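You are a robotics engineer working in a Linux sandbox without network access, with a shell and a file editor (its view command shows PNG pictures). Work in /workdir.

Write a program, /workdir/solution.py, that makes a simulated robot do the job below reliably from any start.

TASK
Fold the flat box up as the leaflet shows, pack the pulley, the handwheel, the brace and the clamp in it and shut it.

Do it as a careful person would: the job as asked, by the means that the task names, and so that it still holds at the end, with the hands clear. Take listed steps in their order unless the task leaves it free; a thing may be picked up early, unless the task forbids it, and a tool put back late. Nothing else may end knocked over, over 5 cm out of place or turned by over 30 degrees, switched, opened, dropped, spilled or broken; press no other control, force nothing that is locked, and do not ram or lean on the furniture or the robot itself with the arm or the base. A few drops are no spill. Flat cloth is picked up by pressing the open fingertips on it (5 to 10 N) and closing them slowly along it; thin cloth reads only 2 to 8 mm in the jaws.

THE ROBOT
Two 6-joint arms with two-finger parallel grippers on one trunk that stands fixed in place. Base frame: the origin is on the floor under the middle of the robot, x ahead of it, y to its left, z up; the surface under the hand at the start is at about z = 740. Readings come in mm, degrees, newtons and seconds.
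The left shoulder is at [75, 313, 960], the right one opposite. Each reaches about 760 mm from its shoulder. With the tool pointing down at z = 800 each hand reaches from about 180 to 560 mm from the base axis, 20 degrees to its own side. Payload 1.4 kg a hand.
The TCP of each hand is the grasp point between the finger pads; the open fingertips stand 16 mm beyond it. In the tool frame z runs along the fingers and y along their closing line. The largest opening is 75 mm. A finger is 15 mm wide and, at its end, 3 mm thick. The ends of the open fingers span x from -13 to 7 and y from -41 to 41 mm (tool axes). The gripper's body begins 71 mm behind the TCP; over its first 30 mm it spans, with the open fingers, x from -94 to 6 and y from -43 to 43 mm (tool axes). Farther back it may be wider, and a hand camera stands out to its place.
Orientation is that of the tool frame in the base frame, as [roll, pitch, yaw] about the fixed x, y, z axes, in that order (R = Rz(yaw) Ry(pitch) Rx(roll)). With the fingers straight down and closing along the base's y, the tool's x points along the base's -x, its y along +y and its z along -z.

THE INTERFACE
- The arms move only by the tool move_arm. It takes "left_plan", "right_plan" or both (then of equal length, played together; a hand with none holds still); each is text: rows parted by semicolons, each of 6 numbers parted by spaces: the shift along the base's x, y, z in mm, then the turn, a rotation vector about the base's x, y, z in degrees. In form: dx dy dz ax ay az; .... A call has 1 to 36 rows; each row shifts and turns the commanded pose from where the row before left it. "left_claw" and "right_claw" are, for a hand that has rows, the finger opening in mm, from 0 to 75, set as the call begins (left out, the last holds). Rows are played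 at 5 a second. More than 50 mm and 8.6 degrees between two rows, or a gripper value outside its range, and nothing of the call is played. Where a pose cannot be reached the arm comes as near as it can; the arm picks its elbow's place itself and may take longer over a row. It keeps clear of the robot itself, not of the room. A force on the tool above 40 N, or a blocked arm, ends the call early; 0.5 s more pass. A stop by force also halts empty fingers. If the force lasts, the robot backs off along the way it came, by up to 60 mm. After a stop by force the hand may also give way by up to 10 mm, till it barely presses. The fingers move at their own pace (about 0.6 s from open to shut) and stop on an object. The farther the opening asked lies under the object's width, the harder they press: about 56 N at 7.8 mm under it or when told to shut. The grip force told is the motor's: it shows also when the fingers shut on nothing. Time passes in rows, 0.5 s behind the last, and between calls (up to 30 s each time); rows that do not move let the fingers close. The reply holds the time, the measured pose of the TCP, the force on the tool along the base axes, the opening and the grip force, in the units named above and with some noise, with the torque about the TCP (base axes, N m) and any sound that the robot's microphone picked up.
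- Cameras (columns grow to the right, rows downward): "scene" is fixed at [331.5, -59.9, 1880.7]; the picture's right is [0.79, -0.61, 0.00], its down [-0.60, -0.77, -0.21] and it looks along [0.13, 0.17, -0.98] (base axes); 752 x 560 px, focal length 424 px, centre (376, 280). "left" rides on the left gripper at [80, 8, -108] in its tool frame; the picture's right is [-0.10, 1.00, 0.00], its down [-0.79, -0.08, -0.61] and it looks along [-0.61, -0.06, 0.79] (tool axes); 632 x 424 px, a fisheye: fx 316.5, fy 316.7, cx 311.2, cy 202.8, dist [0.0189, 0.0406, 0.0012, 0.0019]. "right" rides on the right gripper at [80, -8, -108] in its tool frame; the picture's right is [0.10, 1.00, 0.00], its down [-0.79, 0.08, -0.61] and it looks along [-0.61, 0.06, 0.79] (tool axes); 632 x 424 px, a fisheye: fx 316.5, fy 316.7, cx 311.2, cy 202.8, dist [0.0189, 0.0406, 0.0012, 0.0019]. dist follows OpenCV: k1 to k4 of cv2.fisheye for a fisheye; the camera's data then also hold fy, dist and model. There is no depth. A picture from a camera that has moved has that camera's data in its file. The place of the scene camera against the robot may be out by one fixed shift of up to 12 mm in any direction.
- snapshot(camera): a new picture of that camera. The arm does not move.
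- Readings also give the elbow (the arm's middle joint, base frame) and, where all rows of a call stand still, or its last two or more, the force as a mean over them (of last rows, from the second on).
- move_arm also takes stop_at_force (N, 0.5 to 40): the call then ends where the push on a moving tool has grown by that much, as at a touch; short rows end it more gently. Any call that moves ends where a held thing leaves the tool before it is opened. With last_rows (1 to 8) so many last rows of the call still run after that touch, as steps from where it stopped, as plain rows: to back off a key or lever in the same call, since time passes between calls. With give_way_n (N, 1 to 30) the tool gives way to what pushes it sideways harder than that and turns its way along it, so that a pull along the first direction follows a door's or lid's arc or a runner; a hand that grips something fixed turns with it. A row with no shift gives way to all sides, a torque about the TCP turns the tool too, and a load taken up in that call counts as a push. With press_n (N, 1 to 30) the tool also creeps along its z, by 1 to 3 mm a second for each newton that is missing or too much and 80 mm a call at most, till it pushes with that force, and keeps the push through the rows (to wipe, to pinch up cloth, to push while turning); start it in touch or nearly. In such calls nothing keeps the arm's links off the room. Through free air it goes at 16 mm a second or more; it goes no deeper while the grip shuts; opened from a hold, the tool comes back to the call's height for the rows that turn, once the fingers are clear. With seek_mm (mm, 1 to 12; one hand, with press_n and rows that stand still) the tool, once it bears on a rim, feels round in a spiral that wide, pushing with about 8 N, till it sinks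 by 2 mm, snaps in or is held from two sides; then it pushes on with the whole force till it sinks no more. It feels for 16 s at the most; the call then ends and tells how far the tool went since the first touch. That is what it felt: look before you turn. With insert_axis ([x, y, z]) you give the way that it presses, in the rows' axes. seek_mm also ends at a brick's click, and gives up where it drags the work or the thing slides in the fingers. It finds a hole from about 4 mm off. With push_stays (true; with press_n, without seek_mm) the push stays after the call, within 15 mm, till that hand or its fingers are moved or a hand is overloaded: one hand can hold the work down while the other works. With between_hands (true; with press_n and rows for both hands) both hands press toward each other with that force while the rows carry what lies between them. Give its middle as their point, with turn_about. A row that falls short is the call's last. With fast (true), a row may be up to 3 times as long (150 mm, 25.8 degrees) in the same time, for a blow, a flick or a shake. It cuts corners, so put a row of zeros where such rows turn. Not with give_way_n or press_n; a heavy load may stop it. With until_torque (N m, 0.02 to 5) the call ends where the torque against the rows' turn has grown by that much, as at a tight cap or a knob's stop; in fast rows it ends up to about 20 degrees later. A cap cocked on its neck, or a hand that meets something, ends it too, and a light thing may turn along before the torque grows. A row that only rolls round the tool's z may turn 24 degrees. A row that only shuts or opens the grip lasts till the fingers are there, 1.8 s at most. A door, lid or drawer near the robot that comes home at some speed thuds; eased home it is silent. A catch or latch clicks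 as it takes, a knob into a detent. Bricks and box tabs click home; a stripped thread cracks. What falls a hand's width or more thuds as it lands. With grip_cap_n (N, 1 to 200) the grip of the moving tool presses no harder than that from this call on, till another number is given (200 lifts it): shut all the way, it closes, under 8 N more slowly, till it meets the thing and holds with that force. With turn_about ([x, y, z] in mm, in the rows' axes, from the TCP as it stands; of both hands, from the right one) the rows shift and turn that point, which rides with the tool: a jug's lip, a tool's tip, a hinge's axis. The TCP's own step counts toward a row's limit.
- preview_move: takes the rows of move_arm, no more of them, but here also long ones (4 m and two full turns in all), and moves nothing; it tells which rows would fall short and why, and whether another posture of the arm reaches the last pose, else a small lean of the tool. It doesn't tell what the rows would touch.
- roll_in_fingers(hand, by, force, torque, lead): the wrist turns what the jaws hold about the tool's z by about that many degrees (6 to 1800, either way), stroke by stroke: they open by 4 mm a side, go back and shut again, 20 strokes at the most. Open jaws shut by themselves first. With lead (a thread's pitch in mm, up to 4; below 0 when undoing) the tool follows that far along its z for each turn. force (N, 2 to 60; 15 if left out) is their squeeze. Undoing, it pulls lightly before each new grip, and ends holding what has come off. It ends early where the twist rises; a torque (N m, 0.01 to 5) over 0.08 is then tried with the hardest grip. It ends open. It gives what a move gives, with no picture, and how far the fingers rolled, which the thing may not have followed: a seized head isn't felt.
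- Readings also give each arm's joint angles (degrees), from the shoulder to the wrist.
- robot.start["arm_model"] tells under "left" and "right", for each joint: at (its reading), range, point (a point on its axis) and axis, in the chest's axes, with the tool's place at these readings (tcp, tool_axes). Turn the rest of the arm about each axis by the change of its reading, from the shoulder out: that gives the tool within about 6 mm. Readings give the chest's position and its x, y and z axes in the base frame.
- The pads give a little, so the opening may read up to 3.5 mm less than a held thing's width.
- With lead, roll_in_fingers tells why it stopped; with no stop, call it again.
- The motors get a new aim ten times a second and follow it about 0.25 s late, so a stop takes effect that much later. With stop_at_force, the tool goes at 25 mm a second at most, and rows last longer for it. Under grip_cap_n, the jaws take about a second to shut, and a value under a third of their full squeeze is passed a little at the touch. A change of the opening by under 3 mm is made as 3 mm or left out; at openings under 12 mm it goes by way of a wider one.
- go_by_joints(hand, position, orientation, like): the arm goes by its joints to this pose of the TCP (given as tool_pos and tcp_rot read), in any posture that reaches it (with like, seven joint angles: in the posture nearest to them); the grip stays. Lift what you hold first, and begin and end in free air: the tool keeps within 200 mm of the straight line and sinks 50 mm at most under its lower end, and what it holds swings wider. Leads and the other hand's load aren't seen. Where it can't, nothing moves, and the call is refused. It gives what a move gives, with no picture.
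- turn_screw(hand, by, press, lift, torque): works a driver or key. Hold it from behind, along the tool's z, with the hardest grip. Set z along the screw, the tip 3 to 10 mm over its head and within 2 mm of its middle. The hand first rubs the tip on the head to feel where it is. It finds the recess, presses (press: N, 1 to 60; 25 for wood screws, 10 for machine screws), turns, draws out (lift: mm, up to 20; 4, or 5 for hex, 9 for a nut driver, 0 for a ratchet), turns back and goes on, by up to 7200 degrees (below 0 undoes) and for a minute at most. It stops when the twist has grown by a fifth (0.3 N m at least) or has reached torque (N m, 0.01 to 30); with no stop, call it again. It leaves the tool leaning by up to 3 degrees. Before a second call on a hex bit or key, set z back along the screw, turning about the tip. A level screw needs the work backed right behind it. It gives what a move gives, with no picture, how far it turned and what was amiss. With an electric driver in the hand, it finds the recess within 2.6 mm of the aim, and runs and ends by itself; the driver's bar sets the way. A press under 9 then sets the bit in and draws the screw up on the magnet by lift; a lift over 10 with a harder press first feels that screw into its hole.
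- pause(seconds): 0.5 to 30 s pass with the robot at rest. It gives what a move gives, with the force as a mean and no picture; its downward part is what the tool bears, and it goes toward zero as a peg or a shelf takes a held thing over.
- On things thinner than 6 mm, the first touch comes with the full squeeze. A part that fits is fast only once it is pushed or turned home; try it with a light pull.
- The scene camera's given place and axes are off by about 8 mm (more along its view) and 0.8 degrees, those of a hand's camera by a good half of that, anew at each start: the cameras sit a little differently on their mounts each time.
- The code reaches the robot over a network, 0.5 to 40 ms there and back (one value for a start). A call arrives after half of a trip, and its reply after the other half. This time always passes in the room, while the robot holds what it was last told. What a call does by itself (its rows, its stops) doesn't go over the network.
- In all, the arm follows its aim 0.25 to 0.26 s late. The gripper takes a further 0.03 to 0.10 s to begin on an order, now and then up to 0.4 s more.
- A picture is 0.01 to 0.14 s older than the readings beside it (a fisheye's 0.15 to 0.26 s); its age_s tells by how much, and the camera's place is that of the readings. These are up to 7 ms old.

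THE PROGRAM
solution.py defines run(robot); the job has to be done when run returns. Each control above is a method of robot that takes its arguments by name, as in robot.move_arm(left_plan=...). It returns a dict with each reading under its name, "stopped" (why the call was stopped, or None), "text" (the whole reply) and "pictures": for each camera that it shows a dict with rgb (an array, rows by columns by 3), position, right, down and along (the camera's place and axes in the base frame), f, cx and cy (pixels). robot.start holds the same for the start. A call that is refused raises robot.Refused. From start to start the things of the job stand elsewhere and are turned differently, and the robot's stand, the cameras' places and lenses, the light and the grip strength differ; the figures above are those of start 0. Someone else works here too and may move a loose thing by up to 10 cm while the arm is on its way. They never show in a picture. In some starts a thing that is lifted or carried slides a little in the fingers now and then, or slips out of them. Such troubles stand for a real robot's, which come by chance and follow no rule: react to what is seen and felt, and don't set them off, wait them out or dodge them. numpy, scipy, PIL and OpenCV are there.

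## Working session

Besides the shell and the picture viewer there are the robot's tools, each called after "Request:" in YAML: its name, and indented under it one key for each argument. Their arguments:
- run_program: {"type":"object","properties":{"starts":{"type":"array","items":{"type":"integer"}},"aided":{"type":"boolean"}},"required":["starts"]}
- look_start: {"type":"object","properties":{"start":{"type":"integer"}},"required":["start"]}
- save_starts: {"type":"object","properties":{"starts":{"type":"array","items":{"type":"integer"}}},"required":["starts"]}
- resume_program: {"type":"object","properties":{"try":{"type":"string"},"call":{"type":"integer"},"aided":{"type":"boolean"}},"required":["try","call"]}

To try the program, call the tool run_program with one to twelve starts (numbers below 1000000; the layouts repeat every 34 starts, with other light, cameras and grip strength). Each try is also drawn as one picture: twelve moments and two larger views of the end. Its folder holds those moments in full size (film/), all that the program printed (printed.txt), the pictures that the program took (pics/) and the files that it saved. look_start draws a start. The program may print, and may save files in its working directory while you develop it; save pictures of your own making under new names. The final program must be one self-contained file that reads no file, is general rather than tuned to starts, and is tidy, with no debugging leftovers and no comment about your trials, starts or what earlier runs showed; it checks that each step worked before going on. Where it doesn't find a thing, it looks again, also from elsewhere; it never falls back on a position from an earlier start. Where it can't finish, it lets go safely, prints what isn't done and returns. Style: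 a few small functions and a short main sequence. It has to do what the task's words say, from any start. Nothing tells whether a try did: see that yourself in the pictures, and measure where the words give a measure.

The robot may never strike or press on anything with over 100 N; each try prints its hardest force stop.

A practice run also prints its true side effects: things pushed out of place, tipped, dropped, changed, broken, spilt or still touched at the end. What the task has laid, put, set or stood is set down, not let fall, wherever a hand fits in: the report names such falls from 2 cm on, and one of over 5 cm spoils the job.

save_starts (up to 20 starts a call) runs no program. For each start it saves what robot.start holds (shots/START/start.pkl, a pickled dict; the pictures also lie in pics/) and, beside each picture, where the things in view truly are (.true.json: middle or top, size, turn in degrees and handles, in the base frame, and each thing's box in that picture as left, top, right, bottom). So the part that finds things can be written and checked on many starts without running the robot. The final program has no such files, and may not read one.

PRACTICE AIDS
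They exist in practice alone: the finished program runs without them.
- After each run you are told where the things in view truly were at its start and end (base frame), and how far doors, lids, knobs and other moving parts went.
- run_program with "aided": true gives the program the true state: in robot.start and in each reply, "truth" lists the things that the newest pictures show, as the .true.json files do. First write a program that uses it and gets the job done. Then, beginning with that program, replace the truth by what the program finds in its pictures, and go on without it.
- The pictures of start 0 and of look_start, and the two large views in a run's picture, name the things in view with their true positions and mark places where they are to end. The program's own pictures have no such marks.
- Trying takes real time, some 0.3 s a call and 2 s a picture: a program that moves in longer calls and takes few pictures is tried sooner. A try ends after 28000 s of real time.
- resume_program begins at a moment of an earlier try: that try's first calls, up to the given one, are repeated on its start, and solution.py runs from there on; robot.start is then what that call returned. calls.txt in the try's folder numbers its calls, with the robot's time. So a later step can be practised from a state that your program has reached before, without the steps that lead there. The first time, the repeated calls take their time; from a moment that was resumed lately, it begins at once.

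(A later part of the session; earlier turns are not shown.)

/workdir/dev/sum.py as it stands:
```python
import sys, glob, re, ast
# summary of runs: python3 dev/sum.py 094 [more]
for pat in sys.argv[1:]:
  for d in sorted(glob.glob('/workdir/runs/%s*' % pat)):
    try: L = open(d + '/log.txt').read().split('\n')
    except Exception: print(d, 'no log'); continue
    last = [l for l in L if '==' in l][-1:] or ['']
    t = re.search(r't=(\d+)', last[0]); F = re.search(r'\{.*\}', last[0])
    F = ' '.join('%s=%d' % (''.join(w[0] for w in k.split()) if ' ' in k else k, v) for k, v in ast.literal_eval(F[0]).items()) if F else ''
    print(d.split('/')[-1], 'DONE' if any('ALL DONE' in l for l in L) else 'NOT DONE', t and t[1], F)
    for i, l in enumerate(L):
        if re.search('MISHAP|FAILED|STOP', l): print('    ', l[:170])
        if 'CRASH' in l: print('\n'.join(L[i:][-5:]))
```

Request:
run_program:
  starts: [1360,1361,1362,1364,1365,1367,1368,1370,1371,1373]
  aided: true

```text
start 1360: the program ran to its end; ended at 1303 s after 559 calls; force stops 0; side effects: handwheel was let fall 4 cm into its place; picture: runs/125_start1360/film.png
truly, at the start (base frame, mm): flat box middle [519.0, -166.0, 741.0], turned 138.0 degrees; pulley middle [596.0, 177.0, 753.0], turned 166.0 degrees; flat box inside top [518.0, -167.0, 743.0], turned 138.0 degrees; handwheel middle [520.0, 195.0, 753.0], turned 176.0 degrees; brace middle [578.0, 101.0, 753.0], turned 158.0 degrees; clamp middle [502.0, 119.0, 753.0], turned -169.0 degrees; flat box right back ear middle [357.0, -164.0, 741.0], turned to 0.0 degrees (shut 90.0, open 0.0); flat box right lid wing middle [293.0, -250.0, 741.0], turned to 0.0 degrees (shut 90.0, open 0.0); flat box right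 side middle [430.0, -84.0, 741.0], turned to 0.0 degrees (shut 90.0, open 0.0); flat box back wall middle [446.0, -246.0, 741.0], turned to -0.0 degrees (shut 90.0, open 0.0); flat box lid middle [377.0, -322.0, 741.0], turned to 0.0 degrees (shut 90.0, open 0.0); flat box right front ear middle [504.0, -3.0, 741.0], turned to -0.0 degrees (shut 90.0, open 0.0); flat box lid flap middle [310.0, -395.0, 741.0], turned to 0.0 degrees (shut 90.0, open 0.0); flat box front wall middle [592.0, -86.0, 741.0], turned to -0.0 degrees (shut 90.0, open 0.0); flat box left back ear middle [535.0, -327.0, 741.0], turned to 0.0 degrees (shut 90.0, open 0.0); flat box wall top middle [611.0, -66.0, 741.0], turned to 0.0 degrees (shut 90.0, open 0.0)
truly, at the end (base frame, mm): flat box middle [353.0, -72.0, 741.0], turned 178.0 degrees; pulley middle [398.0, -99.0, 752.0], turned -107.0 degrees; flat box inside top [353.0, -74.0, 743.0], turned 178.0 degrees; handwheel middle [416.0, -27.0, 763.0], turned 178.0 degrees; brace middle [310.0, -34.0, 752.0], turned 88.0 degrees; clamp middle [392.0, -47.0, 752.0], turned 97.0 degrees; flat box right back ear middle [281.0, -151.0, 766.0], turned to 89.4 degrees (shut 90.0, open 0.0); flat box back wall middle [350.0, -157.0, 766.0], turned to 87.5 degrees (shut 90.0, open 0.0); folded teal t-shirt middle [461.0, -791.0, 771.0], turned -89.0 degrees; folded teal t-shirt middle [469.0, -787.0, 750.0], turned -91.0 degrees; fan carrier middle [636.0, 489.0, 764.0], turned 0.0 degrees
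truly, parts that move: flat box right back ear turns from 90 (shut) to 0 (open) degrees: 0 at the start, -0.7 to 152.5 on the way, 89.4 at the end; flat box right lid wing turns from 90 (shut) to 0 (open) degrees: 0 at the start, 0 to 150.3 on the way, 89 at the end; flat box right side turns from 90 (shut) to 0 (open) degrees: 0 at the start, 0 to 134.5 on the way, 89.6 at the end; flat box back wall turns from 90 (shut) to 0 (open) degrees: -0 at the start, -1.3 to 90.5 on the way, 87.5 at the end; flat box lid turns from 90 (shut) to 0 (open) degrees: 0 at the start, -0.6 to 94.7 on the way, 94.7 at the end; flat box right front ear turns from 90 (shut) to 0 (open) degrees: -0 at the start, -0.7 to 145.7 on the way, 89.6 at the end; flat box lid flap turns from 90 (shut) to 0 (open) degrees: 0 at the start, -15.3 to 123.6 on the way, 85 at the end; flat box front wall turns from 90 (shut) to 0 (open) degrees: -0 at the start, -1.6 to 90.7 on the way, 89.4 at the end
pack pulley: the pulley has slipped out of the fingers
pack handwheel: the handwheel has slipped out of the fingers
pack brace: the brace has slipped out of the fingers

start 1361: the program ran to its end; ended at 1248 s after 514 calls; force stops 0; side effects: order pulley was dropped, not set down; pulley was let fall 7 cm into its place; picture: runs/125_start1361/film.png
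truly, at the start (base frame, mm): flat box middle [436.0, -255.0, 741.0], turned -149.0 degrees; pulley middle [416.0, 106.0, 753.0], turned -110.0 degrees; flat box inside top [437.0, -256.0, 743.0], turned -149.0 degrees; handwheel middle [389.0, 33.0, 753.0], turned -100.0 degrees; brace middle [489.0, 79.0, 753.0], turned -118.0 degrees; clamp middle [462.0, 6.0, 753.0], turned -85.0 degrees; flat box inner wall middle [353.0, -115.0, 741.0], turned to 0.0 degrees (shut 90.0, open 0.0); flat box wall top middle [367.0, -138.0, 741.0], turned to -0.0 degrees (shut 90.0, open 0.0); flat box front wall middle [381.0, -162.0, 741.0], turned to -0.0 degrees (shut 90.0, open 0.0); flat box right front ear middle [277.0, -222.0, 741.0], turned to -0.0 degrees (shut 90.0, open 0.0); flat box right side middle [333.0, -317.0, 741.0], turned to 0.0 degrees (shut 90.0, open 0.0); flat box left front ear middle [483.0, -98.0, 741.0], turned to -0.0 degrees (shut 90.0, open 0.0); order tray middle [439.0, 56.0, 745.0], turned -110.0 degrees; flat box left side middle [540.0, -193.0, 741.0], turned to 0.0 degrees (shut 90.0, open 0.0); flat box back wall middle [492.0, -348.0, 741.0], turned to -0.0 degrees (shut 90.0, open 0.0); flat box right back ear middle [388.0, -409.0, 741.0], turned to 0.0 degrees (shut 90.0, open 0.0)
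truly, at the end (base frame, mm): flat box middle [366.0, -151.0, 741.0], turned 179.0 degrees; pulley middle [415.0, -99.0, 752.0], turned -52.0 degrees; flat box inside top [366.0, -153.0, 743.0], turned 179.0 degrees; handwheel middle [325.0, -180.0, 752.0], turned -149.0 degrees; brace middle [324.0, -134.0, 752.0], turned -180.0 degrees; clamp middle [400.0, -140.0, 756.0], turned -39.0 degrees; flat box right back ear middle [295.0, -231.0, 766.0], turned to 89.4 degrees (shut 90.0, open 0.0); flat box back wall middle [365.0, -236.0, 766.0], turned to 87.0 degrees (shut 90.0, open 0.0); flat box right lid wing middle [274.0, -153.0, 777.0], turned to 89.9 degrees (shut 90.0, open 0.0); flat box lid middle [366.0, -159.0, 795.0], turned to 88.8 degrees (shut 90.0, open 0.0); flat box right side middle [269.0, -150.0, 766.0], turned to 89.2 degrees (shut 90.0, open 0.0); fan carrier middle [636.0, 439.0, 764.0], turned 0.0 degrees; flat box left lid wing middle [458.0, -155.0, 777.0], turned to 90.3 degrees (shut 90.0, open 0.0); folded teal t-shirt middle [461.0, -841.0, 771.0], turned -89.0 degrees; flat box left side middle [463.0, -152.0, 766.0], turned to 89.2 degrees (shut 90.0, open 0.0); folded teal t-shirt middle [470.0, -837.0, 750.0], turned -91.0 degrees
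truly, parts that move: flat box inner wall turns from 90 (shut) to 0 (open) degrees: 0 at the start, 0 to 111.3 on the way, 89.3 at the end; flat box wall top turns from 90 (shut) to 0 (open) degrees: -0 at the start, -0.2 to 97.4 on the way, 89.8 at the end; flat box front wall turns from 90 (shut) to 0 (open) degrees: -0 at the start, -0.3 to 90.7 on the way, 89.4 at the end; flat box right front ear turns from 90 (shut) to 0 (open) degrees: -0 at the start, -2.4 to 145.3 on the way, 89.6 at the end; flat box right side turns from 90 (shut) to 0 (open) degrees: 0 at the start, 0 to 135.6 on the way, 89.2 at the end; flat box left front ear turns from 90 (shut) to 0 (open) degrees: -0 at the start, -6.4 to 145.8 on the way, 89.6 at the end; flat box left side turns from 90 (shut) to 0 (open) degrees: 0 at the start, 0 to 137.6 on the way, 89.2 at the end; flat box back wall turns from 90 (shut) to 0 (open) degrees: -0 at the start, -1.1 to 90.5 on the way, 87 at the end
pack pulley: the pulley has slipped out of the fingers

start 1362: the program ran to its end; ended at 1290 s after 543 calls; force stops 0; side effects: order pulley was dropped, not set down; order brace was dropped, not set down; pulley was let fall 7 cm into its place; brace was let fall 5 cm into its place; picture: runs/125_start1362/film.png
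truly, at the start (base frame, mm): flat box middle [381.0, -256.0, 741.0], turned -140.0 degrees; pulley middle [374.0, 225.0, 753.0], turned 180.0 degrees; flat box inside top [382.0, -257.0, 743.0], turned -140.0 degrees; handwheel middle [296.0, 225.0, 753.0], turned -170.0 degrees; brace middle [374.0, 147.0, 753.0], turned 172.0 degrees; clamp middle [296.0, 147.0, 753.0], turned -155.0 degrees; flat box front wall middle [311.0, -173.0, 741.0], turned to -0.0 degrees (shut 90.0, open 0.0); flat box wall top middle [293.0, -152.0, 741.0], turned to -0.0 degrees (shut 90.0, open 0.0); order tray middle [335.0, 186.0, 745.0], turned 180.0 degrees; flat box left front ear middle [402.0, -94.0, 741.0], turned to -0.0 degrees (shut 90.0, open 0.0); flat box inner wall middle [276.0, -131.0, 741.0], turned to -0.0 degrees (shut 90.0, open 0.0); flat box left side middle [473.0, -178.0, 741.0], turned to 0.0 degrees (shut 90.0, open 0.0); flat box right front ear middle [218.0, -249.0, 741.0], turned to -0.0 degrees (shut 90.0, open 0.0); flat box right side middle [288.0, -333.0, 741.0], turned to 0.0 degrees (shut 90.0, open 0.0); flat box back wall middle [450.0, -339.0, 741.0], turned to -0.0 degrees (shut 90.0, open 0.0); flat box left back ear middle [542.0, -261.0, 741.0], turned to 0.0 degrees (shut 90.0, open 0.0)
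truly, at the end (base frame, mm): flat box middle [366.0, -81.0, 741.0], turned 180.0 degrees; pulley middle [433.0, -56.0, 752.0], turned 114.0 degrees; flat box inside top [366.0, -83.0, 743.0], turned 180.0 degrees; handwheel middle [323.0, -115.0, 752.0], turned 150.0 degrees; brace middle [324.0, -48.0, 752.0], turned 89.0 degrees; clamp middle [397.0, -59.0, 756.0], turned 91.0 degrees; fan carrier middle [536.0, 489.0, 764.0], turned 0.0 degrees; folded teal t-shirt middle [361.0, -791.0, 771.0], turned -89.0 degrees; folded teal t-shirt middle [369.0, -787.0, 750.0], turned -91.0 degrees; flat box right back ear middle [296.0, -162.0, 766.0], turned to 89.9 degrees (shut 90.0, open 0.0); order tray middle [335.0, 186.0, 745.0], turned 180.0 degrees; flat box back wall middle [365.0, -166.0, 766.0], turned to 87.6 degrees (shut 90.0, open 0.0); flat box right lid wing middle [274.0, -85.0, 768.0], turned to 90.0 degrees (shut 90.0, open 0.0); flat box lid middle [366.0, -88.0, 786.0], turned to 94.8 degrees (shut 90.0, open 0.0); flat box right side middle [269.0, -81.0, 766.0], turned to 89.7 degrees (shut 90.0, open 0.0)
truly, parts that move: flat box front wall turns from 90 (shut) to 0 (open) degrees: -0 at the start, -0.1 to 90.7 on the way, 89.4 at the end; flat box wall top turns from 90 (shut) to 0 (open) degrees: -0 at the start, -0.3 to 97 on the way, 89.9 at the end; flat box left front ear turns from 90 (shut) to 0 (open) degrees: -0 at the start, -4.5 to 145.7 on the way, 89.6 at the end; flat box inner wall turns from 90 (shut) to 0 (open) degrees: -0 at the start, -0 to 110.7 on the way, 89.3 at the end; flat box left side turns from 90 (shut) to 0 (open) degrees: 0 at the start, 0 to 136.7 on the way, 89.7 at the end; flat box right front ear turns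 from 90 (shut) to 0 (open) degrees: -0 at the start, -5.1 to 145.6 on the way, 89.6 at the end; flat box right side turns from 90 (shut) to 0 (open) degrees: 0 at the start, 0 to 137 on the way, 89.7 at the end; flat box back wall turns from 90 (shut) to 0 (open) degrees: -0 at the start, -0.6 to 90.5 on the way, 87.6 at the end
pack pulley: the pulley has slipped out of the fingers
pack brace: the brace has slipped out of the fingers
pack clamp: the clamp has slipped out of the fingers

start 1364: the program ran to its end; ended at 1415 s after 598 calls; force stops 0; side effects: order handwheel was dropped, not set down; order clamp was dropped, not set down; handwheel was let fall 6 cm into its place; clamp was let fall 6 cm into its place; picture: runs/125_start1364/film.png
truly, at the start (base frame, mm): flat box middle [480.0, -304.0, 742.0], turned -19.0 degrees; pulley middle [301.0, 204.0, 753.0], turned -88.0 degrees; flat box inside top [481.0, -303.0, 744.0], turned -19.0 degrees; handwheel middle [303.0, 127.0, 753.0], turned -78.0 degrees; brace middle [379.0, 207.0, 753.0], turned -96.0 degrees; clamp middle [381.0, 129.0, 753.0], turned -63.0 degrees; order tray middle [341.0, 167.0, 745.0], turned -88.0 degrees; flat box left back ear middle [401.0, -164.0, 742.0], turned to -0.0 degrees (shut 90.0, open 0.0); flat box left side middle [366.0, -266.0, 742.0], turned to 0.1 degrees (shut 90.0, open 0.0); flat box left lid wing middle [444.0, -66.0, 742.0], turned to 0.0 degrees (shut 90.0, open 0.0); flat box back wall middle [515.0, -202.0, 742.0], turned to -0.1 degrees (shut 90.0, open 0.0); flat box left front ear middle [331.0, -370.0, 742.0], turned to 0.0 degrees (shut 90.0, open 0.0); flat box lid middle [548.0, -104.0, 742.0], turned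 to -0.0 degrees (shut 90.0, open 0.0); flat box lid flap middle [580.0, -11.0, 742.0], turned to -0.0 degrees (shut 90.0, open 0.0); flat box front wall middle [445.0, -407.0, 742.0], turned to -0.0 degrees (shut 90.0, open 0.0); flat box wall top middle [436.0, -433.0, 742.0], turned to -0.0 degrees (shut 90.0, open 0.0)
truly, at the end (base frame, mm): flat box middle [366.0, -73.0, 741.0], turned 179.0 degrees; pulley middle [407.0, -104.0, 752.0], turned -137.0 degrees; flat box inside top [366.0, -75.0, 743.0], turned 179.0 degrees; handwheel middle [324.0, -105.0, 752.0], turned -151.0 degrees; brace middle [319.0, -58.0, 752.0], turned -99.0 degrees; clamp middle [409.0, -47.0, 752.0], turned -90.0 degrees; fan carrier middle [586.0, 489.0, 764.0], turned 0.0 degrees; folded teal t-shirt middle [411.0, -791.0, 771.0], turned -89.0 degrees; folded teal t-shirt middle [419.0, -787.0, 750.0], turned -91.0 degrees; flat box right back ear middle [294.0, -153.0, 766.0], turned to 89.4 degrees (shut 90.0, open 0.0); order tray middle [345.0, 162.0, 745.0], turned -87.0 degrees; flat box back wall middle [364.0, -158.0, 766.0], turned to 87.5 degrees (shut 90.0, open 0.0)
truly, parts that move: flat box left back ear turns from 90 (shut) to 0 (open) degrees: -0 at the start, -3.6 to 153.3 on the way, 89.4 at the end; flat box left side turns from 90 (shut) to 0 (open) degrees: 0.1 at the start, -0.2 to 136.3 on the way, 89.6 at the end; flat box left lid wing turns from 90 (shut) to 0 (open) degrees: 0 at the start, 0 to 153.4 on the way, 91 at the end; flat box back wall turns from 90 (shut) to 0 (open) degrees: -0.1 at the start, -0.9 to 90.5 on the way, 87.5 at the end; flat box left front ear turns from 90 (shut) to 0 (open) degrees: 0 at the start, -3.7 to 145.8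 on the way, 89.6 at the end; flat box lid turns from 90 (shut) to 0 (open) degrees: -0 at the start, -0.6 to 94.9 on the way, 94.9 at the end; flat box lid flap turns from 90 (shut) to 0 (open) degrees: -0 at the start, -11.2 to 122.8 on the way, 84.8 at the end; flat box front wall turns from 90 (shut) to 0 (open) degrees: -0 at the start, -0.4 to 90.7 on the way, 89.4 at the end
pack handwheel: the handwheel has slipped out of the fingers
pack brace: the brace has slipped out of the fingers
pack clamp: the clamp has slipped out of the fingers

start 1365: the program ran to its end; ended at 1182 s after 535 calls; force stops 0; side effects: order pulley was dropped, not set down; pulley was let fall 5 cm into its place; brace was let fall 4 cm into its place; picture: runs/125_start1365/film.png
truly, at the start (base frame, mm): flat box middle [483.0, -30.0, 741.0], turned 174.0 degrees; pulley middle [395.0, 237.0, 753.0], turned 27.0 degrees; flat box inside top [483.0, -32.0, 743.0], turned 174.0 degrees; handwheel middle [465.0, 272.0, 753.0], turned 37.0 degrees; brace middle [360.0, 306.0, 753.0], turned 19.0 degrees; clamp middle [429.0, 342.0, 753.0], turned 52.0 degrees; flat box right side middle [363.0, -16.0, 741.0], turned to 0.0 degrees (shut 90.0, open 0.0); order tray middle [412.0, 289.0, 745.0], turned 27.0 degrees; flat box right front ear middle [375.0, 93.0, 741.0], turned to -0.0 degrees (shut 90.0, open 0.0); flat box right back ear middle [351.0, -123.0, 741.0], turned to 0.0 degrees (shut 90.0, open 0.0); flat box front wall middle [495.0, 78.0, 741.0], turned to -0.0 degrees (shut 90.0, open 0.0); flat box right lid wing middle [349.0, -231.0, 741.0], turned to 0.0 degrees (shut 90.0, open 0.0); flat box back wall middle [471.0, -138.0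, 741.0], turned to -0.0 degrees (shut 90.0, open 0.0); flat box wall top middle [498.0, 105.0, 741.0], turned to -0.0 degrees (shut 90.0, open 0.0); flat box inner wall middle [501.0, 132.0, 741.0], turned to 0.0 degrees (shut 90.0, open 0.0); flat box lid middle [459.0, -240.0, 741.0], turned to 0.0 degrees (shut 90.0, open 0.0)
truly, at the end (base frame, mm): flat box middle [351.0, -75.0, 741.0], turned 179.0 degrees; pulley middle [422.0, -42.0, 764.0], turned -91.0 degrees; flat box inside top [351.0, -77.0, 743.0], turned 179.0 degrees; handwheel middle [309.0, -110.0, 752.0], turned -31.0 degrees; brace middle [318.0, -22.0, 763.0], turned -63.0 degrees; clamp middle [429.0, 342.0, 753.0], turned 52.0 degrees; flat box lid flap middle [348.0, -281.0, 919.0], turned to 58.1 degrees (shut 90.0, open 0.0); flat box right lid wing middle [257.0, -228.0, 850.0], turned to 90.2 degrees (shut 90.0, open 0.0); flat box lid middle [349.0, -242.0, 837.0], turned to 12.9 degrees (shut 90.0, open 0.0); folded teal t-shirt middle [462.0, -650.0, 771.0], turned -87.0 degrees; folded teal t-shirt middle [472.0, -643.0, 750.0], turned -89.0 degrees; order tray middle [412.0, 289.0, 745.0], turned 27.0 degrees; flat box left lid wing middle [441.0, -230.0, 850.0], turned to 90.8 degrees (shut 90.0, open 0.0); flat box back wall middle [349.0, -178.0, 757.0], turned to 41.1 degrees (shut 90.0, open 0.0); flat box right back ear middle [280.0, -155.0, 766.0], turned to 89.9 degrees (shut 90.0, open 0.0); flat box left back ear middle [420.0, -156.0, 766.0], turned to 90.9 degrees (shut 90.0, open 0.0)
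truly, parts that move: flat box right side turns from 90 (shut) to 0 (open) degrees: 0 at the start, 0 to 136.2 on the way, 89.2 at the end; flat box right front ear turns from 90 (shut) to 0 (open) degrees: -0 at the start, -3.5 to 145.4 on the way, 89.6 at the end; flat box right back ear turns from 90 (shut) to 0 (open) degrees: 0 at the start, -3.5 to 153.3 on the way, 89.9 at the end; flat box front wall turns from 90 (shut) to 0 (open) degrees: -0 at the start, -0.1 to 90.7 on the way, 89.4 at the end; flat box right lid wing turns from 90 (shut) to 0 (open) degrees: 0 at the start, -0.4 to 151.4 on the way, 90.2 at the end; flat box back wall turns from 90 (shut) to 0 (open) degrees: -0 at the start, -0.6 to 44.2 on the way, 41.1 at the end; flat box wall top turns from 90 (shut) to 0 (open) degrees: -0 at the start, -0.3 to 96.5 on the way, 90.5 at the end; flat box inner wall turns from 90 (shut) to 0 (open) degrees: 0 at the start, 0 to 104.1 on the way, 88.7 at the end
pack pulley: the pulley has slipped out of the fingers
pack handwheel: the handwheel has slipped out of the fingers
pack brace: the brace has slipped out of the fingers
pack brace: the brace is not to be seen
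pack brace: the brace is not to be seen
pack brace: the brace is not to be seen
pack brace: the brace is not to be seen

start 1367: the program ran to its end; ended at 1328 s after 576 calls; force stops 1, the hardest at 40 N; side effects: none; picture: runs/125_start1367/film.png
truly, at the start (base frame, mm): flat box middle [379.0, -200.0, 741.0], turned 155.0 degrees; pulley middle [414.0, 257.0, 753.0], turned -126.0 degrees; flat box inside top [378.0, -201.0, 743.0], turned 155.0 degrees; handwheel middle [368.0, 194.0, 753.0], turned -116.0 degrees; brace middle [477.0, 211.0, 753.0], turned -134.0 degrees; clamp middle [431.0, 148.0, 753.0], turned -101.0 degrees; flat box right front ear middle [316.0, -49.0, 741.0], turned to -0.0 degrees (shut 90.0, open 0.0); flat box right side middle [269.0, -148.0, 741.0], turned to 0.0 degrees (shut 90.0, open 0.0); flat box front wall middle [425.0, -101.0, 741.0], turned to -0.0 degrees (shut 90.0, open 0.0); flat box wall top middle [436.0, -77.0, 741.0], turned to -0.0 degrees (shut 90.0, open 0.0); flat box inner wall middle [448.0, -52.0, 741.0], turned to -0.0 degrees (shut 90.0, open 0.0); flat box right back ear middle [224.0, -246.0, 741.0], turned to 0.0 degrees (shut 90.0, open 0.0); order tray middle [423.0, 202.0, 745.0], turned -126.0 degrees; flat box back wall middle [333.0, -298.0, 741.0], turned to -0.0 degrees (shut 90.0, open 0.0); flat box left front ear middle [535.0, -151.0, 741.0], turned to -0.0 degrees (shut 90.0, open 0.0); flat box left side middle [488.0, -251.0, 741.0], turned to 0.0 degrees (shut 90.0, open 0.0)
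truly, at the end (base frame, mm): flat box middle [352.0, -74.0, 741.0], turned -180.0 degrees; pulley middle [394.0, -106.0, 752.0], turned 155.0 degrees; flat box inside top [352.0, -76.0, 743.0], turned -180.0 degrees; handwheel middle [310.0, -112.0, 752.0], turned 152.0 degrees; brace middle [307.0, -58.0, 752.0], turned -180.0 degrees; clamp middle [392.0, -48.0, 752.0], turned -92.0 degrees; folded teal t-shirt middle [411.0, -741.0, 771.0], turned -89.0 degrees; folded teal t-shirt middle [420.0, -737.0, 750.0], turned -91.0 degrees; fan carrier middle [586.0, 539.0, 764.0], turned 0.0 degrees; flat box right back ear middle [282.0, -155.0, 766.0], turned to 90.0 degrees (shut 90.0, open 0.0); flat box back wall middle [352.0, -159.0, 766.0], turned to 87.6 degrees (shut 90.0, open 0.0); order tray middle [423.0, 202.0, 745.0], turned -126.0 degrees
truly, parts that move: flat box right front ear turns from 90 (shut) to 0 (open) degrees: -0 at the start, -3.1 to 145.6 on the way, 89.6 at the end; flat box right side turns from 90 (shut) to 0 (open) degrees: 0 at the start, 0 to 136 on the way, 89.7 at the end; flat box front wall turns from 90 (shut) to 0 (open) degrees: -0 at the start, -1.3 to 90.7 on the way, 89.4 at the end; flat box wall top turns from 90 (shut) to 0 (open) degrees: -0 at the start, -0.3 to 97.7 on the way, 89.4 at the end; flat box inner wall turns from 90 (shut) to 0 (open) degrees: -0 at the start, -0 to 111.6 on the way, 89.7 at the end; flat box right back ear turns from 90 (shut) to 0 (open) degrees: 0 at the start, -3.1 to 153.8 on the way, 90 at the end; flat box back wall turns from 90 (shut) to 0 (open) degrees: -0 at the start, -0.7 to 90.5 on the way, 87.6 at the end; flat box left front ear turns from 90 (shut) to 0 (open) degrees: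 -0 at the start, -7 to 145.8 on the way, 89.6 at the end
fold side near side: a hand has met something
pack handwheel: the handwheel has slipped out of the fingers
pack clamp: the clamp has slipped out of the fingers

start 1368: the program ran to its end; ended at 1315 s after 553 calls; force stops 0; side effects: handwheel was let fall 3 cm into its place; picture: runs/125_start1368/film.png
truly, at the start (base frame, mm): flat box middle [408.0, -309.0, 742.0], turned -145.0 degrees; pulley middle [529.0, 67.0, 753.0], turned 156.0 degrees; flat box inside top [409.0, -310.0, 743.0], turned -145.0 degrees; handwheel middle [457.0, 98.0, 753.0], turned 166.0 degrees; brace middle [497.0, -4.0, 753.0], turned 148.0 degrees; clamp middle [426.0, 27.0, 753.0], turned -179.0 degrees; order tray middle [477.0, 47.0, 745.0], turned 156.0 degrees; flat box inner wall middle [315.0, -175.0, 742.0], turned to -0.0 degrees (shut 90.0, open 0.0); flat box wall top middle [330.0, -197.0, 742.0], turned to -0.0 degrees (shut 90.0, open 0.0); flat box front wall middle [346.0, -220.0, 742.0], turned to 0.0 degrees (shut 90.0, open 0.0); flat box right front ear middle [246.0, -287.0, 741.0], turned to 0.0 degrees (shut 90.0, open 0.0); flat box left front ear middle [444.0, -150.0, 742.0], turned to 0.0 degrees (shut 90.0, open 0.0); flat box right side middle [309.0, -378.0, 742.0], turned to 0.0 degrees (shut 90.0, open 0.0); flat box left side middle [507.0, -240.0, 742.0], turned to 0.0 degrees (shut 90.0, open 0.0); flat box back wall middle [470.0, -397.0, 742.0], turned to -0.0 degrees (shut 90.0, open 0.0); flat box right back ear middle [371.0, -466.0, 742.0], turned to -0.0 degrees (shut 90.0, open 0.0)
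truly, at the end (base frame, mm): flat box middle [360.0, -163.0, 741.0], turned 180.0 degrees; pulley middle [417.0, -210.0, 752.0], turned 18.0 degrees; flat box inside top [360.0, -165.0, 743.0], turned 180.0 degrees; handwheel middle [394.0, -104.0, 763.0], turned 180.0 degrees; brace middle [409.0, -58.0, 760.0], turned -171.0 degrees; clamp middle [457.0, 43.0, 753.0], turned 171.0 degrees; flat box lid flap middle [359.0, -401.0, 893.0], turned to 57.6 degrees (shut 90.0, open 0.0); flat box right lid wing middle [267.0, -336.0, 836.0], turned to 89.4 degrees (shut 90.0, open 0.0); flat box lid middle [359.0, -346.0, 820.0], turned to 10.7 degrees (shut 90.0, open 0.0); flat box left lid wing middle [451.0, -336.0, 836.0], turned to 90.7 degrees (shut 90.0, open 0.0); flat box right back ear middle [290.0, -243.0, 766.0], turned to 90.1 degrees (shut 90.0, open 0.0); flat box back wall middle [359.0, -268.0, 754.0], turned to 31.7 degrees (shut 90.0, open 0.0); fan carrier middle [536.0, 439.0, 764.0], turned 0.0 degrees; flat box left back ear middle [428.0, -243.0, 765.0], turned to 90.6 degrees (shut 90.0, open 0.0); flat box right side middle [263.0, -163.0, 766.0], turned to 89.3 degrees (shut 90.0, open 0.0); folded teal t-shirt middle [361.0, -841.0, 771.0], turned -89.0 degrees
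truly, parts that move: flat box inner wall turns from 90 (shut) to 0 (open) degrees: -0 at the start, -0 to 111.8 on the way, 90.4 at the end; flat box wall top turns from 90 (shut) to 0 (open) degrees: -0 at the start, -0.2 to 96.6 on the way, 88.8 at the end; flat box front wall turns from 90 (shut) to 0 (open) degrees: 0 at the start, 0 to 90.7 on the way, 89.4 at the end; flat box right front ear turns from 90 (shut) to 0 (open) degrees: 0 at the start, -7.6 to 145.3 on the way, 89.6 at the end; flat box left front ear turns from 90 (shut) to 0 (open) degrees: 0 at the start, -0.5 to 145.5 on the way, 89.6 at the end; flat box right side turns from 90 (shut) to 0 (open) degrees: 0 at the start, 0 to 138.2 on the way, 89.3 at the end; flat box left side turns from 90 (shut) to 0 (open) degrees: 0 at the start, 0 to 134.4 on the way, 91.4 at the end; flat box back wall turns from 90 (shut) to 0 (open) degrees: -0 at the start, -1.3 to 43.4 on the way, 31.7 at the end
pack pulley: the pulley has slipped out of the fingers
pack handwheel: the handwheel has slipped out of the fingers
pack brace: the brace has slipped out of the fingers
pack brace: the brace is not in the fingers
pack brace: the brace is not in the fingers
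pack brace: the brace is not in the fingers
pack brace: the brace is not in the fingers

start 1370: the program ran to its end; ended at 1360 s after 580 calls; force stops 1, the hardest at 40 N; side effects: order pulley was dropped, not set down; pulley was let fall 6 cm into its place; handwheel was let fall 4 cm into its place; picture: runs/125_start1370/film.png
truly, at the start (base frame, mm): flat box middle [324.0, -263.0, 741.0], turned -167.0 degrees; pulley middle [377.0, 129.0, 753.0], turned -50.0 degrees; flat box inside top [324.0, -265.0, 743.0], turned -167.0 degrees; handwheel middle [426.0, 69.0, 753.0], turned -40.0 degrees; brace middle [437.0, 179.0, 753.0], turned -58.0 degrees; clamp middle [486.0, 119.0, 753.0], turned -25.0 degrees; flat box front wall middle [300.0, -158.0, 741.0], turned to -0.0 degrees (shut 90.0, open 0.0); flat box wall top middle [293.0, -131.0, 741.0], turned to -0.0 degrees (shut 90.0, open 0.0); flat box inner wall middle [287.0, -105.0, 741.0], turned to 0.0 degrees (shut 90.0, open 0.0); flat box right front ear middle [182.0, -183.0, 741.0], turned to -0.0 degrees (shut 90.0, open 0.0); flat box right side middle [207.0, -290.0, 741.0], turned to 0.0 degrees (shut 90.0, open 0.0); flat box left front ear middle [417.0, -129.0, 741.0], turned to -0.0 degrees (shut 90.0, open 0.0); flat box left side middle [442.0, -236.0, 741.0], turned to 0.0 degrees (shut 90.0, open 0.0); fan carrier middle [536.0, 489.0, 764.0], turned 0.0 degrees; flat box back wall middle [349.0, -369.0, 741.0], turned to -0.0 degrees (shut 90.0, open 0.0); flat box right back ear middle [231.0, -395.0, 741.0], turned to 0.0 degrees (shut 90.0, open 0.0)
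truly, at the end (base frame, mm): flat box middle [366.0, -111.0, 741.0], turned 178.0 degrees; pulley middle [438.0, -59.0, 752.0], turned -73.0 degrees; flat box inside top [366.0, -113.0, 743.0], turned 178.0 degrees; handwheel middle [354.0, -110.0, 752.0], turned -85.0 degrees; brace middle [322.0, -71.0, 763.0], turned -178.0 degrees; clamp middle [410.0, -90.0, 752.0], turned 87.0 degrees; fan carrier middle [536.0, 489.0, 764.0], turned 0.0 degrees; flat box right back ear middle [295.0, -190.0, 766.0], turned to 89.4 degrees (shut 90.0, open 0.0); folded teal t-shirt middle [361.0, -791.0, 771.0], turned -89.0 degrees; folded teal t-shirt middle [369.0, -787.0, 750.0], turned -91.0 degrees; flat box back wall middle [364.0, -196.0, 766.0], turned to 87.0 degrees (shut 90.0, open 0.0); flat box right lid wing middle [274.0, -112.0, 777.0], turned to 89.7 degrees (shut 90.0, open 0.0); flat box lid middle [366.0, -119.0, 795.0], turned to 88.8 degrees (shut 90.0, open 0.0); flat box right side middle [270.0, -108.0, 766.0], turned to 89.3 degrees (shut 90.0, open 0.0)
truly, parts that move: flat box front wall turns from 90 (shut) to 0 (open) degrees: -0 at the start, -0.2 to 90.7 on the way, 89.4 at the end; flat box wall top turns from 90 (shut) to 0 (open) degrees: -0 at the start, -0.3 to 96.9 on the way, 89.8 at the end; flat box inner wall turns from 90 (shut) to 0 (open) degrees: 0 at the start, 0 to 112.1 on the way, 89.3 at the end; flat box right front ear turns from 90 (shut) to 0 (open) degrees: -0 at the start, -3.2 to 145.5 on the way, 89.6 at the end; flat box right side turns from 90 (shut) to 0 (open) degrees: 0 at the start, 0 to 136 on the way, 89.3 at the end; flat box left front ear turns from 90 (shut) to 0 (open) degrees: -0 at the start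, -6.4 to 145.3 on the way, 89.6 at the end; flat box left side turns from 90 (shut) to 0 (open) degrees: 0 at the start, 0 to 137.6 on the way, 89.2 at the end; flat box back wall turns from 90 (shut) to 0 (open) degrees: -0 at the start, -0.9 to 90.5 on the way, 87 at the end
fold side near side: a hand has met something
pack pulley: the pulley has slipped out of the fingers
pack handwheel: the handwheel has slipped out of the fingers
pack brace: the brace has slipped out of the fingers
pack clamp: the clamp has slipped out of the fingers

start 1371: the program ran to its end; ended at 1299 s after 558 calls; force stops 0; side effects: order pulley was dropped, not set down; order brace was dropped, not set down; pulley was let fall 6 cm into its place; brace was let fall 6 cm into its place; picture: runs/125_start1371/film.png
truly, at the start (base frame, mm): flat box middle [421.0, -280.0, 741.0], turned -126.0 degrees; pulley middle [566.0, 168.0, 753.0], turned 125.0 degrees; flat box inside top [423.0, -281.0, 743.0], turned -126.0 degrees; handwheel middle [522.0, 232.0, 753.0], turned 135.0 degrees; brace middle [502.0, 124.0, 753.0], turned 117.0 degrees; clamp middle [458.0, 188.0, 753.0], turned 150.0 degrees; flat box front wall middle [334.0, -216.0, 741.0], turned to -0.0 degrees (shut 90.0, open 0.0); flat box wall top middle [312.0, -200.0, 741.0], turned to -0.0 degrees (shut 90.0, open 0.0); flat box inner wall middle [290.0, -184.0, 741.0], turned to -0.0 degrees (shut 90.0, open 0.0); flat box left front ear middle [404.0, -118.0, 741.0], turned to -0.0 degrees (shut 90.0, open 0.0); flat box left side middle [493.0, -183.0, 741.0], turned to 0.0 degrees (shut 90.0, open 0.0); flat box right front ear middle [261.0, -312.0, 741.0], turned to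 -0.0 degrees (shut 90.0, open 0.0); flat box right side middle [350.0, -377.0, 741.0], turned to 0.0 degrees (shut 90.0, open 0.0); flat box back wall middle [509.0, -344.0, 741.0], turned to -0.0 degrees (shut 90.0, open 0.0); flat box left back ear middle [580.0, -247.0, 741.0], turned to 0.0 degrees (shut 90.0, open 0.0); flat box right back ear middle [437.0, -441.0, 741.0], turned to 0.0 degrees (shut 90.0, open 0.0)
truly, at the end (base frame, mm): flat box middle [367.0, -76.0, 741.0], turned -180.0 degrees; pulley middle [428.0, -88.0, 752.0], turned 53.0 degrees; flat box inside top [367.0, -78.0, 743.0], turned -180.0 degrees; handwheel middle [326.0, -111.0, 752.0], turned -91.0 degrees; brace middle [321.0, -43.0, 752.0], turned 91.0 degrees; clamp middle [409.0, -49.0, 761.0], turned -72.0 degrees; flat box right back ear middle [297.0, -157.0, 766.0], turned to 89.6 degrees (shut 90.0, open 0.0); flat box back wall middle [367.0, -161.0, 766.0], turned to 87.5 degrees (shut 90.0, open 0.0); folded teal t-shirt middle [461.0, -791.0, 771.0], turned -89.0 degrees; folded teal t-shirt middle [469.0, -787.0, 750.0], turned -91.0 degrees; fan carrier middle [636.0, 489.0, 764.0], turned 0.0 degrees; flat box right lid wing middle [275.0, -81.0, 768.0], turned to 90.3 degrees (shut 90.0, open 0.0)
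truly, parts that move: flat box front wall turns from 90 (shut) to 0 (open) degrees: -0 at the start, -0.6 to 90.7 on the way, 89.4 at the end; flat box wall top turns from 90 (shut) to 0 (open) degrees: -0 at the start, -0.3 to 97.4 on the way, 90.9 at the end; flat box inner wall turns from 90 (shut) to 0 (open) degrees: -0 at the start, -0 to 111.7 on the way, 88.2 at the end; flat box left front ear turns from 90 (shut) to 0 (open) degrees: -0 at the start, -3.3 to 145.6 on the way, 89.6 at the end; flat box left side turns from 90 (shut) to 0 (open) degrees: 0 at the start, 0 to 136.1 on the way, 89.6 at the end; flat box right front ear turns from 90 (shut) to 0 (open) degrees: -0 at the start, -6.8 to 145.3 on the way, 89.6 at the end; flat box right side turns from 90 (shut) to 0 (open) degrees: 0 at the start, 0 to 137.8 on the way, 89.6 at the end; flat box back wall turns from 90 (shut) to 0 (open) degrees: -0 at the start, -1.2 to 90.5 on the way, 87.5 at the end
pack pulley: the pulley has slipped out of the fingers
pack handwheel: the handwheel has slipped out of the fingers
pack brace: the brace has slipped out of the fingers
pack clamp: the clamp has slipped out of the fingers

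start 1373: the program ran to its end; ended at 1411 s after 614 calls; force stops 0; side effects: none; picture: runs/125_start1373/film.png
truly, at the start (base frame, mm): flat box middle [467.0, -256.0, 741.0], turned -36.0 degrees; pulley middle [596.0, 115.0, 753.0], turned 95.0 degrees; flat box inside top [468.0, -255.0, 743.0], turned -36.0 degrees; handwheel middle [589.0, 192.0, 753.0], turned 105.0 degrees; brace middle [518.0, 108.0, 753.0], turned 87.0 degrees; clamp middle [511.0, 186.0, 753.0], turned 120.0 degrees; flat box left side middle [369.0, -186.0, 741.0], turned to 0.0 degrees (shut 90.0, open 0.0); flat box left back ear middle [432.0, -98.0, 741.0], turned to 0.0 degrees (shut 90.0, open 0.0); flat box left front ear middle [305.0, -275.0, 741.0], turned to -0.0 degrees (shut 90.0, open 0.0); flat box back wall middle [530.0, -168.0, 741.0], turned to -0.0 degrees (shut 90.0, open 0.0); flat box front wall middle [404.0, -344.0, 741.0], turned to -0.0 degrees (shut 90.0, open 0.0); flat box left lid wing middle [502.0, -17.0, 741.0], turned to 0.0 degrees (shut 90.0, open 0.0); flat box wall top middle [388.0, -366.0, 741.0], turned to -0.0 degrees (shut 90.0, open 0.0); flat box inner wall middle [372.0, -388.0, 741.0], turned to -0.0 degrees (shut 90.0, open 0.0); flat box lid middle [590.0, -84.0, 741.0], turned to 0.0 degrees (shut 90.0, open 0.0); flat box right side middle [565.0, -326.0, 741.0], turned to 0.0 degrees (shut 90.0, open 0.0)
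truly, at the end (base frame, mm): flat box middle [350.0, -100.0, 741.0], turned 176.0 degrees; pulley middle [397.0, -122.0, 752.0], turned 14.0 degrees; flat box inside top [349.0, -101.0, 743.0], turned 176.0 degrees; handwheel middle [311.0, -124.0, 752.0], turned 26.0 degrees; brace middle [308.0, -88.0, 752.0], turned -92.0 degrees; clamp middle [393.0, -75.0, 752.0], turned 87.0 degrees; flat box right back ear middle [275.0, -176.0, 766.0], turned to 89.6 degrees (shut 90.0, open 0.0); flat box back wall middle [344.0, -185.0, 766.0], turned to 87.5 degrees (shut 90.0, open 0.0); folded teal t-shirt middle [461.0, -791.0, 771.0], turned -89.0 degrees; folded teal t-shirt middle [469.0, -787.0, 750.0], turned -91.0 degrees; fan carrier middle [636.0, 489.0, 764.0], turned 0.0 degrees; flat box lid middle [349.0, -107.0, 786.0], turned to 94.7 degrees (shut 90.0, open 0.0); flat box right lid wing middle [257.0, -98.0, 768.0], turned to 89.5 degrees (shut 90.0, open 0.0); flat box right side middle [253.0, -93.0, 766.0], turned to 89.6 degrees (shut 90.0, open 0.0)
truly, parts that move: flat box left side turns from 90 (shut) to 0 (open) degrees: 0 at the start, -0.1 to 135.2 on the way, 91.4 at the end; flat box left back ear turns from 90 (shut) to 0 (open) degrees: 0 at the start, -1.8 to 153.1 on the way, 89.5 at the end; flat box left front ear turns from 90 (shut) to 0 (open) degrees: -0 at the start, -1.8 to 145.6 on the way, 89.6 at the end; flat box back wall turns from 90 (shut) to 0 (open) degrees: -0 at the start, -1.2 to 90.5 on the way, 87.5 at the end; flat box front wall turns from 90 (shut) to 0 (open) degrees: -0 at the start, -0.9 to 90.7 on the way, 89.4 at the end; flat box left lid wing turns from 90 (shut) to 0 (open) degrees: 0 at the start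, 0 to 152.8 on the way, 90.8 at the end; flat box wall top turns from 90 (shut) to 0 (open) degrees: -0 at the start, -0.3 to 96.6 on the way, 84.7 at the end; flat box inner wall turns from 90 (shut) to 0 (open) degrees: -0 at the start, -0 to 111.1 on the way, 94.4 at the end
pack handwheel: the handwheel has slipped out of the fingers
pack brace: the brace has slipped out of the fingers
pack brace: the brace is not in the fingers
pack brace: the brace is not in the fingers
```

```bash
cd /workdir && python3 dev/sum.py 125 | cut -c1-170; grep -h -E "SLIP|END|gape" runs/125_start136[0158]/log.txt runs/125_start1370/log.txt | cut -c1-220
```

```text
125_start1360 DONE 1298 front=89 rim=90 inner=89 back=88 lid=95 flap=85 ns=90 fs=90 nw=89 fw=89 nfe=90 ffe=90 nbe=89 fbe=89
     274 roll_front STOP stopped in row 3 (left hand): the held thing left the tool; the comman 
     405 MISHAP pack pulley the pulley has slipped out of the fingers  [ 353.4  -74.4 -179.7]
     441 MISHAP pack handwheel the handwheel has slipped out of the fingers  [ 353.4  -74.4 -179.7]
     462 MISHAP pack brace the brace has slipped out of the fingers  [ 353.4  -74.4 -179.7]
125_start1361 DONE 1243 front=89 rim=90 inner=89 back=87 lid=89 flap=90 ns=89 fs=89 nw=90 fw=90 nfe=90 ffe=90 nbe=89 fbe=89
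     265 roll_front STOP stopped in row 3 (left hand): the held thing left the tool; the comman 
     394 MISHAP pack pulley the pulley has slipped out of the fingers  [ 364.6 -151.6 -179.7]
     418 set_down STOP stopped in row 5 (left hand): the held thing left the tool; the comman 
125_start1362 DONE 1285 front=89 rim=90 inner=89 back=88 lid=95 flap=85 ns=90 fs=90 nw=90 fw=91 nfe=90 ffe=90 nbe=90 fbe=90
     263 roll_front STOP stopped in row 3 (left hand): the held thing left the tool; the comman 
     392 MISHAP pack pulley the pulley has slipped out of the fingers  [ 365.9  -80.6 -178.6]
     443 MISHAP pack brace the brace has slipped out of the fingers  [ 365.8  -80.6 -178.6]
     464 MISHAP pack clamp the clamp has slipped out of the fingers  [ 365.8  -80.6 -178.6]
125_start1364 DONE 1410 front=89 rim=90 inner=89 back=88 lid=95 flap=85 ns=90 fs=90 nw=90 fw=91 nfe=90 ffe=90 nbe=89 fbe=89
     327 roll_front STOP stopped in row 3 (left hand): the held thing left the tool; the comman 
     473 MISHAP pack handwheel the handwheel has slipped out of the fingers  [364.4 -78.9 179.6]
     494 MISHAP pack brace the brace has slipped out of the fingers  [364.4 -78.8 179.7]
     530 MISHAP pack clamp the clamp has slipped out of the fingers  [364.4 -78.8 179.7]
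125_start1365 NOT DONE 1180 front=89 rim=90 inner=89 back=41 lid=13 flap=58 ns=89 fs=89 nw=90 fw=91 nfe=90 ffe=90 nbe=90 fbe=91
     388 MISHAP pack pulley the pulley has slipped out of the fingers  [350.9 -75.  179.3]
     415 MISHAP pack handwheel the handwheel has slipped out of the fingers  [350.8 -75.  179.4]
     451 MISHAP pack brace the brace has slipped out of the fingers  [350.8 -75.  179.4]
     471 MISHAP pack brace the brace is not to be seen  [351. -75. 179.]
     490 MISHAP pack brace the brace is not to be seen  [351. -75. 179.]
     509 MISHAP pack brace the brace is not to be seen  [351. -75. 179.]
     528 MISHAP pack brace the brace is not to be seen  [351. -75. 179.]
     528 FAILED the brace is not to be seen
125_start1367 DONE 1323 front=89 rim=89 inner=90 back=88 lid=95 flap=85 ns=90 fs=90 nw=90 fw=91 nfe=90 ffe=90 nbe=90 fbe=90
     123 bite STOP stopped in row 8 (right hand): the force on the tool passed its limit  
     123 MISHAP fold side near side a hand has met something  [ 407.6 -203.8 -178.3]
     434 MISHAP pack handwheel the handwheel has slipped out of the fingers  [ 351.4  -73.6 -179.1]
     494 MISHAP pack clamp the clamp has slipped out of the fingers  [ 351.4  -73.6 -179.1]
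125_start1368 NOT DONE 1306 front=89 rim=89 inner=90 back=32 lid=11 flap=58 ns=89 fs=91 nw=89 fw=91 nfe=90 ffe=90 nbe=90 fbe=91
     408 MISHAP pack pulley the pulley has slipped out of the fingers  [ 362.8 -171.   179.4]
     454 MISHAP pack handwheel the handwheel has slipped out of the fingers  [ 357.6 -162.8 -179.7]
     475 MISHAP pack brace the brace has slipped out of the fingers  [ 357.6 -162.8 -179.7]
     496 MISHAP pack brace the brace is not in the fingers  [ 412.4 -166.  -155.6]
     518 MISHAP pack brace the brace is not in the fingers  [ 359.7 -163.   179.9]
     533 MISHAP pack brace the brace is not in the fingers  [ 359.7 -163.   179.9]
     545 MISHAP pack brace the brace is not in the fingers  [ 359.7 -163.   179.9]
     545 FAILED the brace is not in the fingers
125_start1370 DONE 1355 front=89 rim=90 inner=89 back=87 lid=89 flap=90 ns=89 fs=89 nw=90 fw=88 nfe=90 ffe=90 nbe=89 fbe=89
     115 bite STOP stopped in row 9 (right hand): the force on the tool passed its limit  
     115 MISHAP fold side near side a hand has met something  [ 402.2 -211.4  174.9]
     408 MISHAP pack pulley the pulley has slipped out of the fingers  [ 365.6 -108.3  179.6]
     438 MISHAP pack handwheel the handwheel has slipped out of the fingers  [ 365.6 -108.4  179.7]
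     459 MISHAP pack brace the brace has slipped out of the fingers  [ 365.6 -108.4  179.7]
     495 MISHAP pack clamp the clamp has slipped out of the fingers  [ 365.6 -108.4  179.7]
125_start1371 DONE 1295 front=89 rim=91 inner=88 back=88 lid=95 flap=85 ns=90 fs=90 nw=90 fw=91 nfe=90 ffe=90 nbe=90 fbe=90
     394 MISHAP pack pulley the pulley has slipped out of the fingers  [ 365.8  -78.4 -179.2]
     415 MISHAP pack handwheel the handwheel has slipped out of the fingers  [ 365.8  -78.6 -179.2]
     451 MISHAP pack brace the brace has slipped out of the fingers  [ 365.8  -78.6 -179.2]
     472 MISHAP pack clamp the clamp has slipped out of the fingers  [ 365.8  -78.6 -179.2]
125_start1373 DONE 1407 front=89 rim=85 inner=94 back=88 lid=95 flap=85 ns=90 fs=91 nw=90 fw=91 nfe=90 ffe=90 nbe=90 fbe=90
     305 roll_front STOP stopped in row 3 (left hand): the held thing left the tool; the comman 
     452 MISHAP pack handwheel the handwheel has slipped out of the fingers  [359.6 -85.  178.9]
     488 MISHAP pack brace the brace has slipped out of the fingers  [359.6 -85.  178.9]
     505 MISHAP pack brace the brace is not in the fingers  [ 353.6 -106.  -178.9]
     527 MISHAP pack brace the brace is not in the fingers  [349.2 -99.2 178.6]
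SLIP pulley 8 18 [512.  49. 824.]
SLIP handwheel 11 18 [412.  -8. 823.]
SLIP brace 2 12 [591.  96. 817.]
517 gape 126.1 54.3
544 gape 1.9 181.8
552 gape 1.9 182.2
553 END {'pulley': array([-38.,  21.]), 'handwheel': array([-54., -52.]), 'brace': array([ 52., -42.]), 'clamp': array([-30., -31.])} [752.0, 763.0, 752.0, 752.0]
SLIP pulley 10 16 [447. -89. 833.]
476 gape 127.6 52.3
503 gape 3.5 175.8
511 gape 3.3 175.8
512 END {'pulley': array([-49., -56.]), 'handwheel': array([40., 27.]), 'brace': array([ 41., -19.]), 'clamp': array([-35., -14.])} [752.0, 752.0, 752.0, 756.0]
SLIP pulley 11 15 [429. -38. 830.]
SLIP handwheel 6 20 [467. 176. 822.]
SLIP brace 18 22 [337.  -6. 827.]
529 END {'pulley': array([-62., -36.]), 'handwheel': array([51., 33.]), 'brace': array([ 42., -55.]), 'clamp': array([ -65., -420.])} [764.0, 752.0, 763.0, 753.0]
SLIP pulley 6 10 [ 456. -133.  831.]
SLIP handwheel 11 19 [397. -94. 830.]
SLIP brace 5 13 [433. -77. 826.]
547 END {'pulley': array([-60.,  47.]), 'handwheel': array([-36., -58.]), 'brace': array([ -51., -105.]), 'clamp': array([ -99., -206.])} [752.0, 763.0, 760.0, 753.0]
SLIP pulley 9 15 [427. -60. 838.]
SLIP handwheel 8 11 [ 351. -116.  827.]
SLIP brace 8 16 [406.  41. 826.]
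SLIP clamp 5 15 [473.  43. 827.]
537 gape 125.3 54.400000000000006
563 gape 3.3 175.8
571 gape 3.3 175.8
572 END {'pulley': array([-72., -54.]), 'handwheel': array([11., -1.]), 'brace': array([ 43., -39.]), 'clamp': array([-45., -22.])} [752.0, 752.0, 763.0, 752.0]
```

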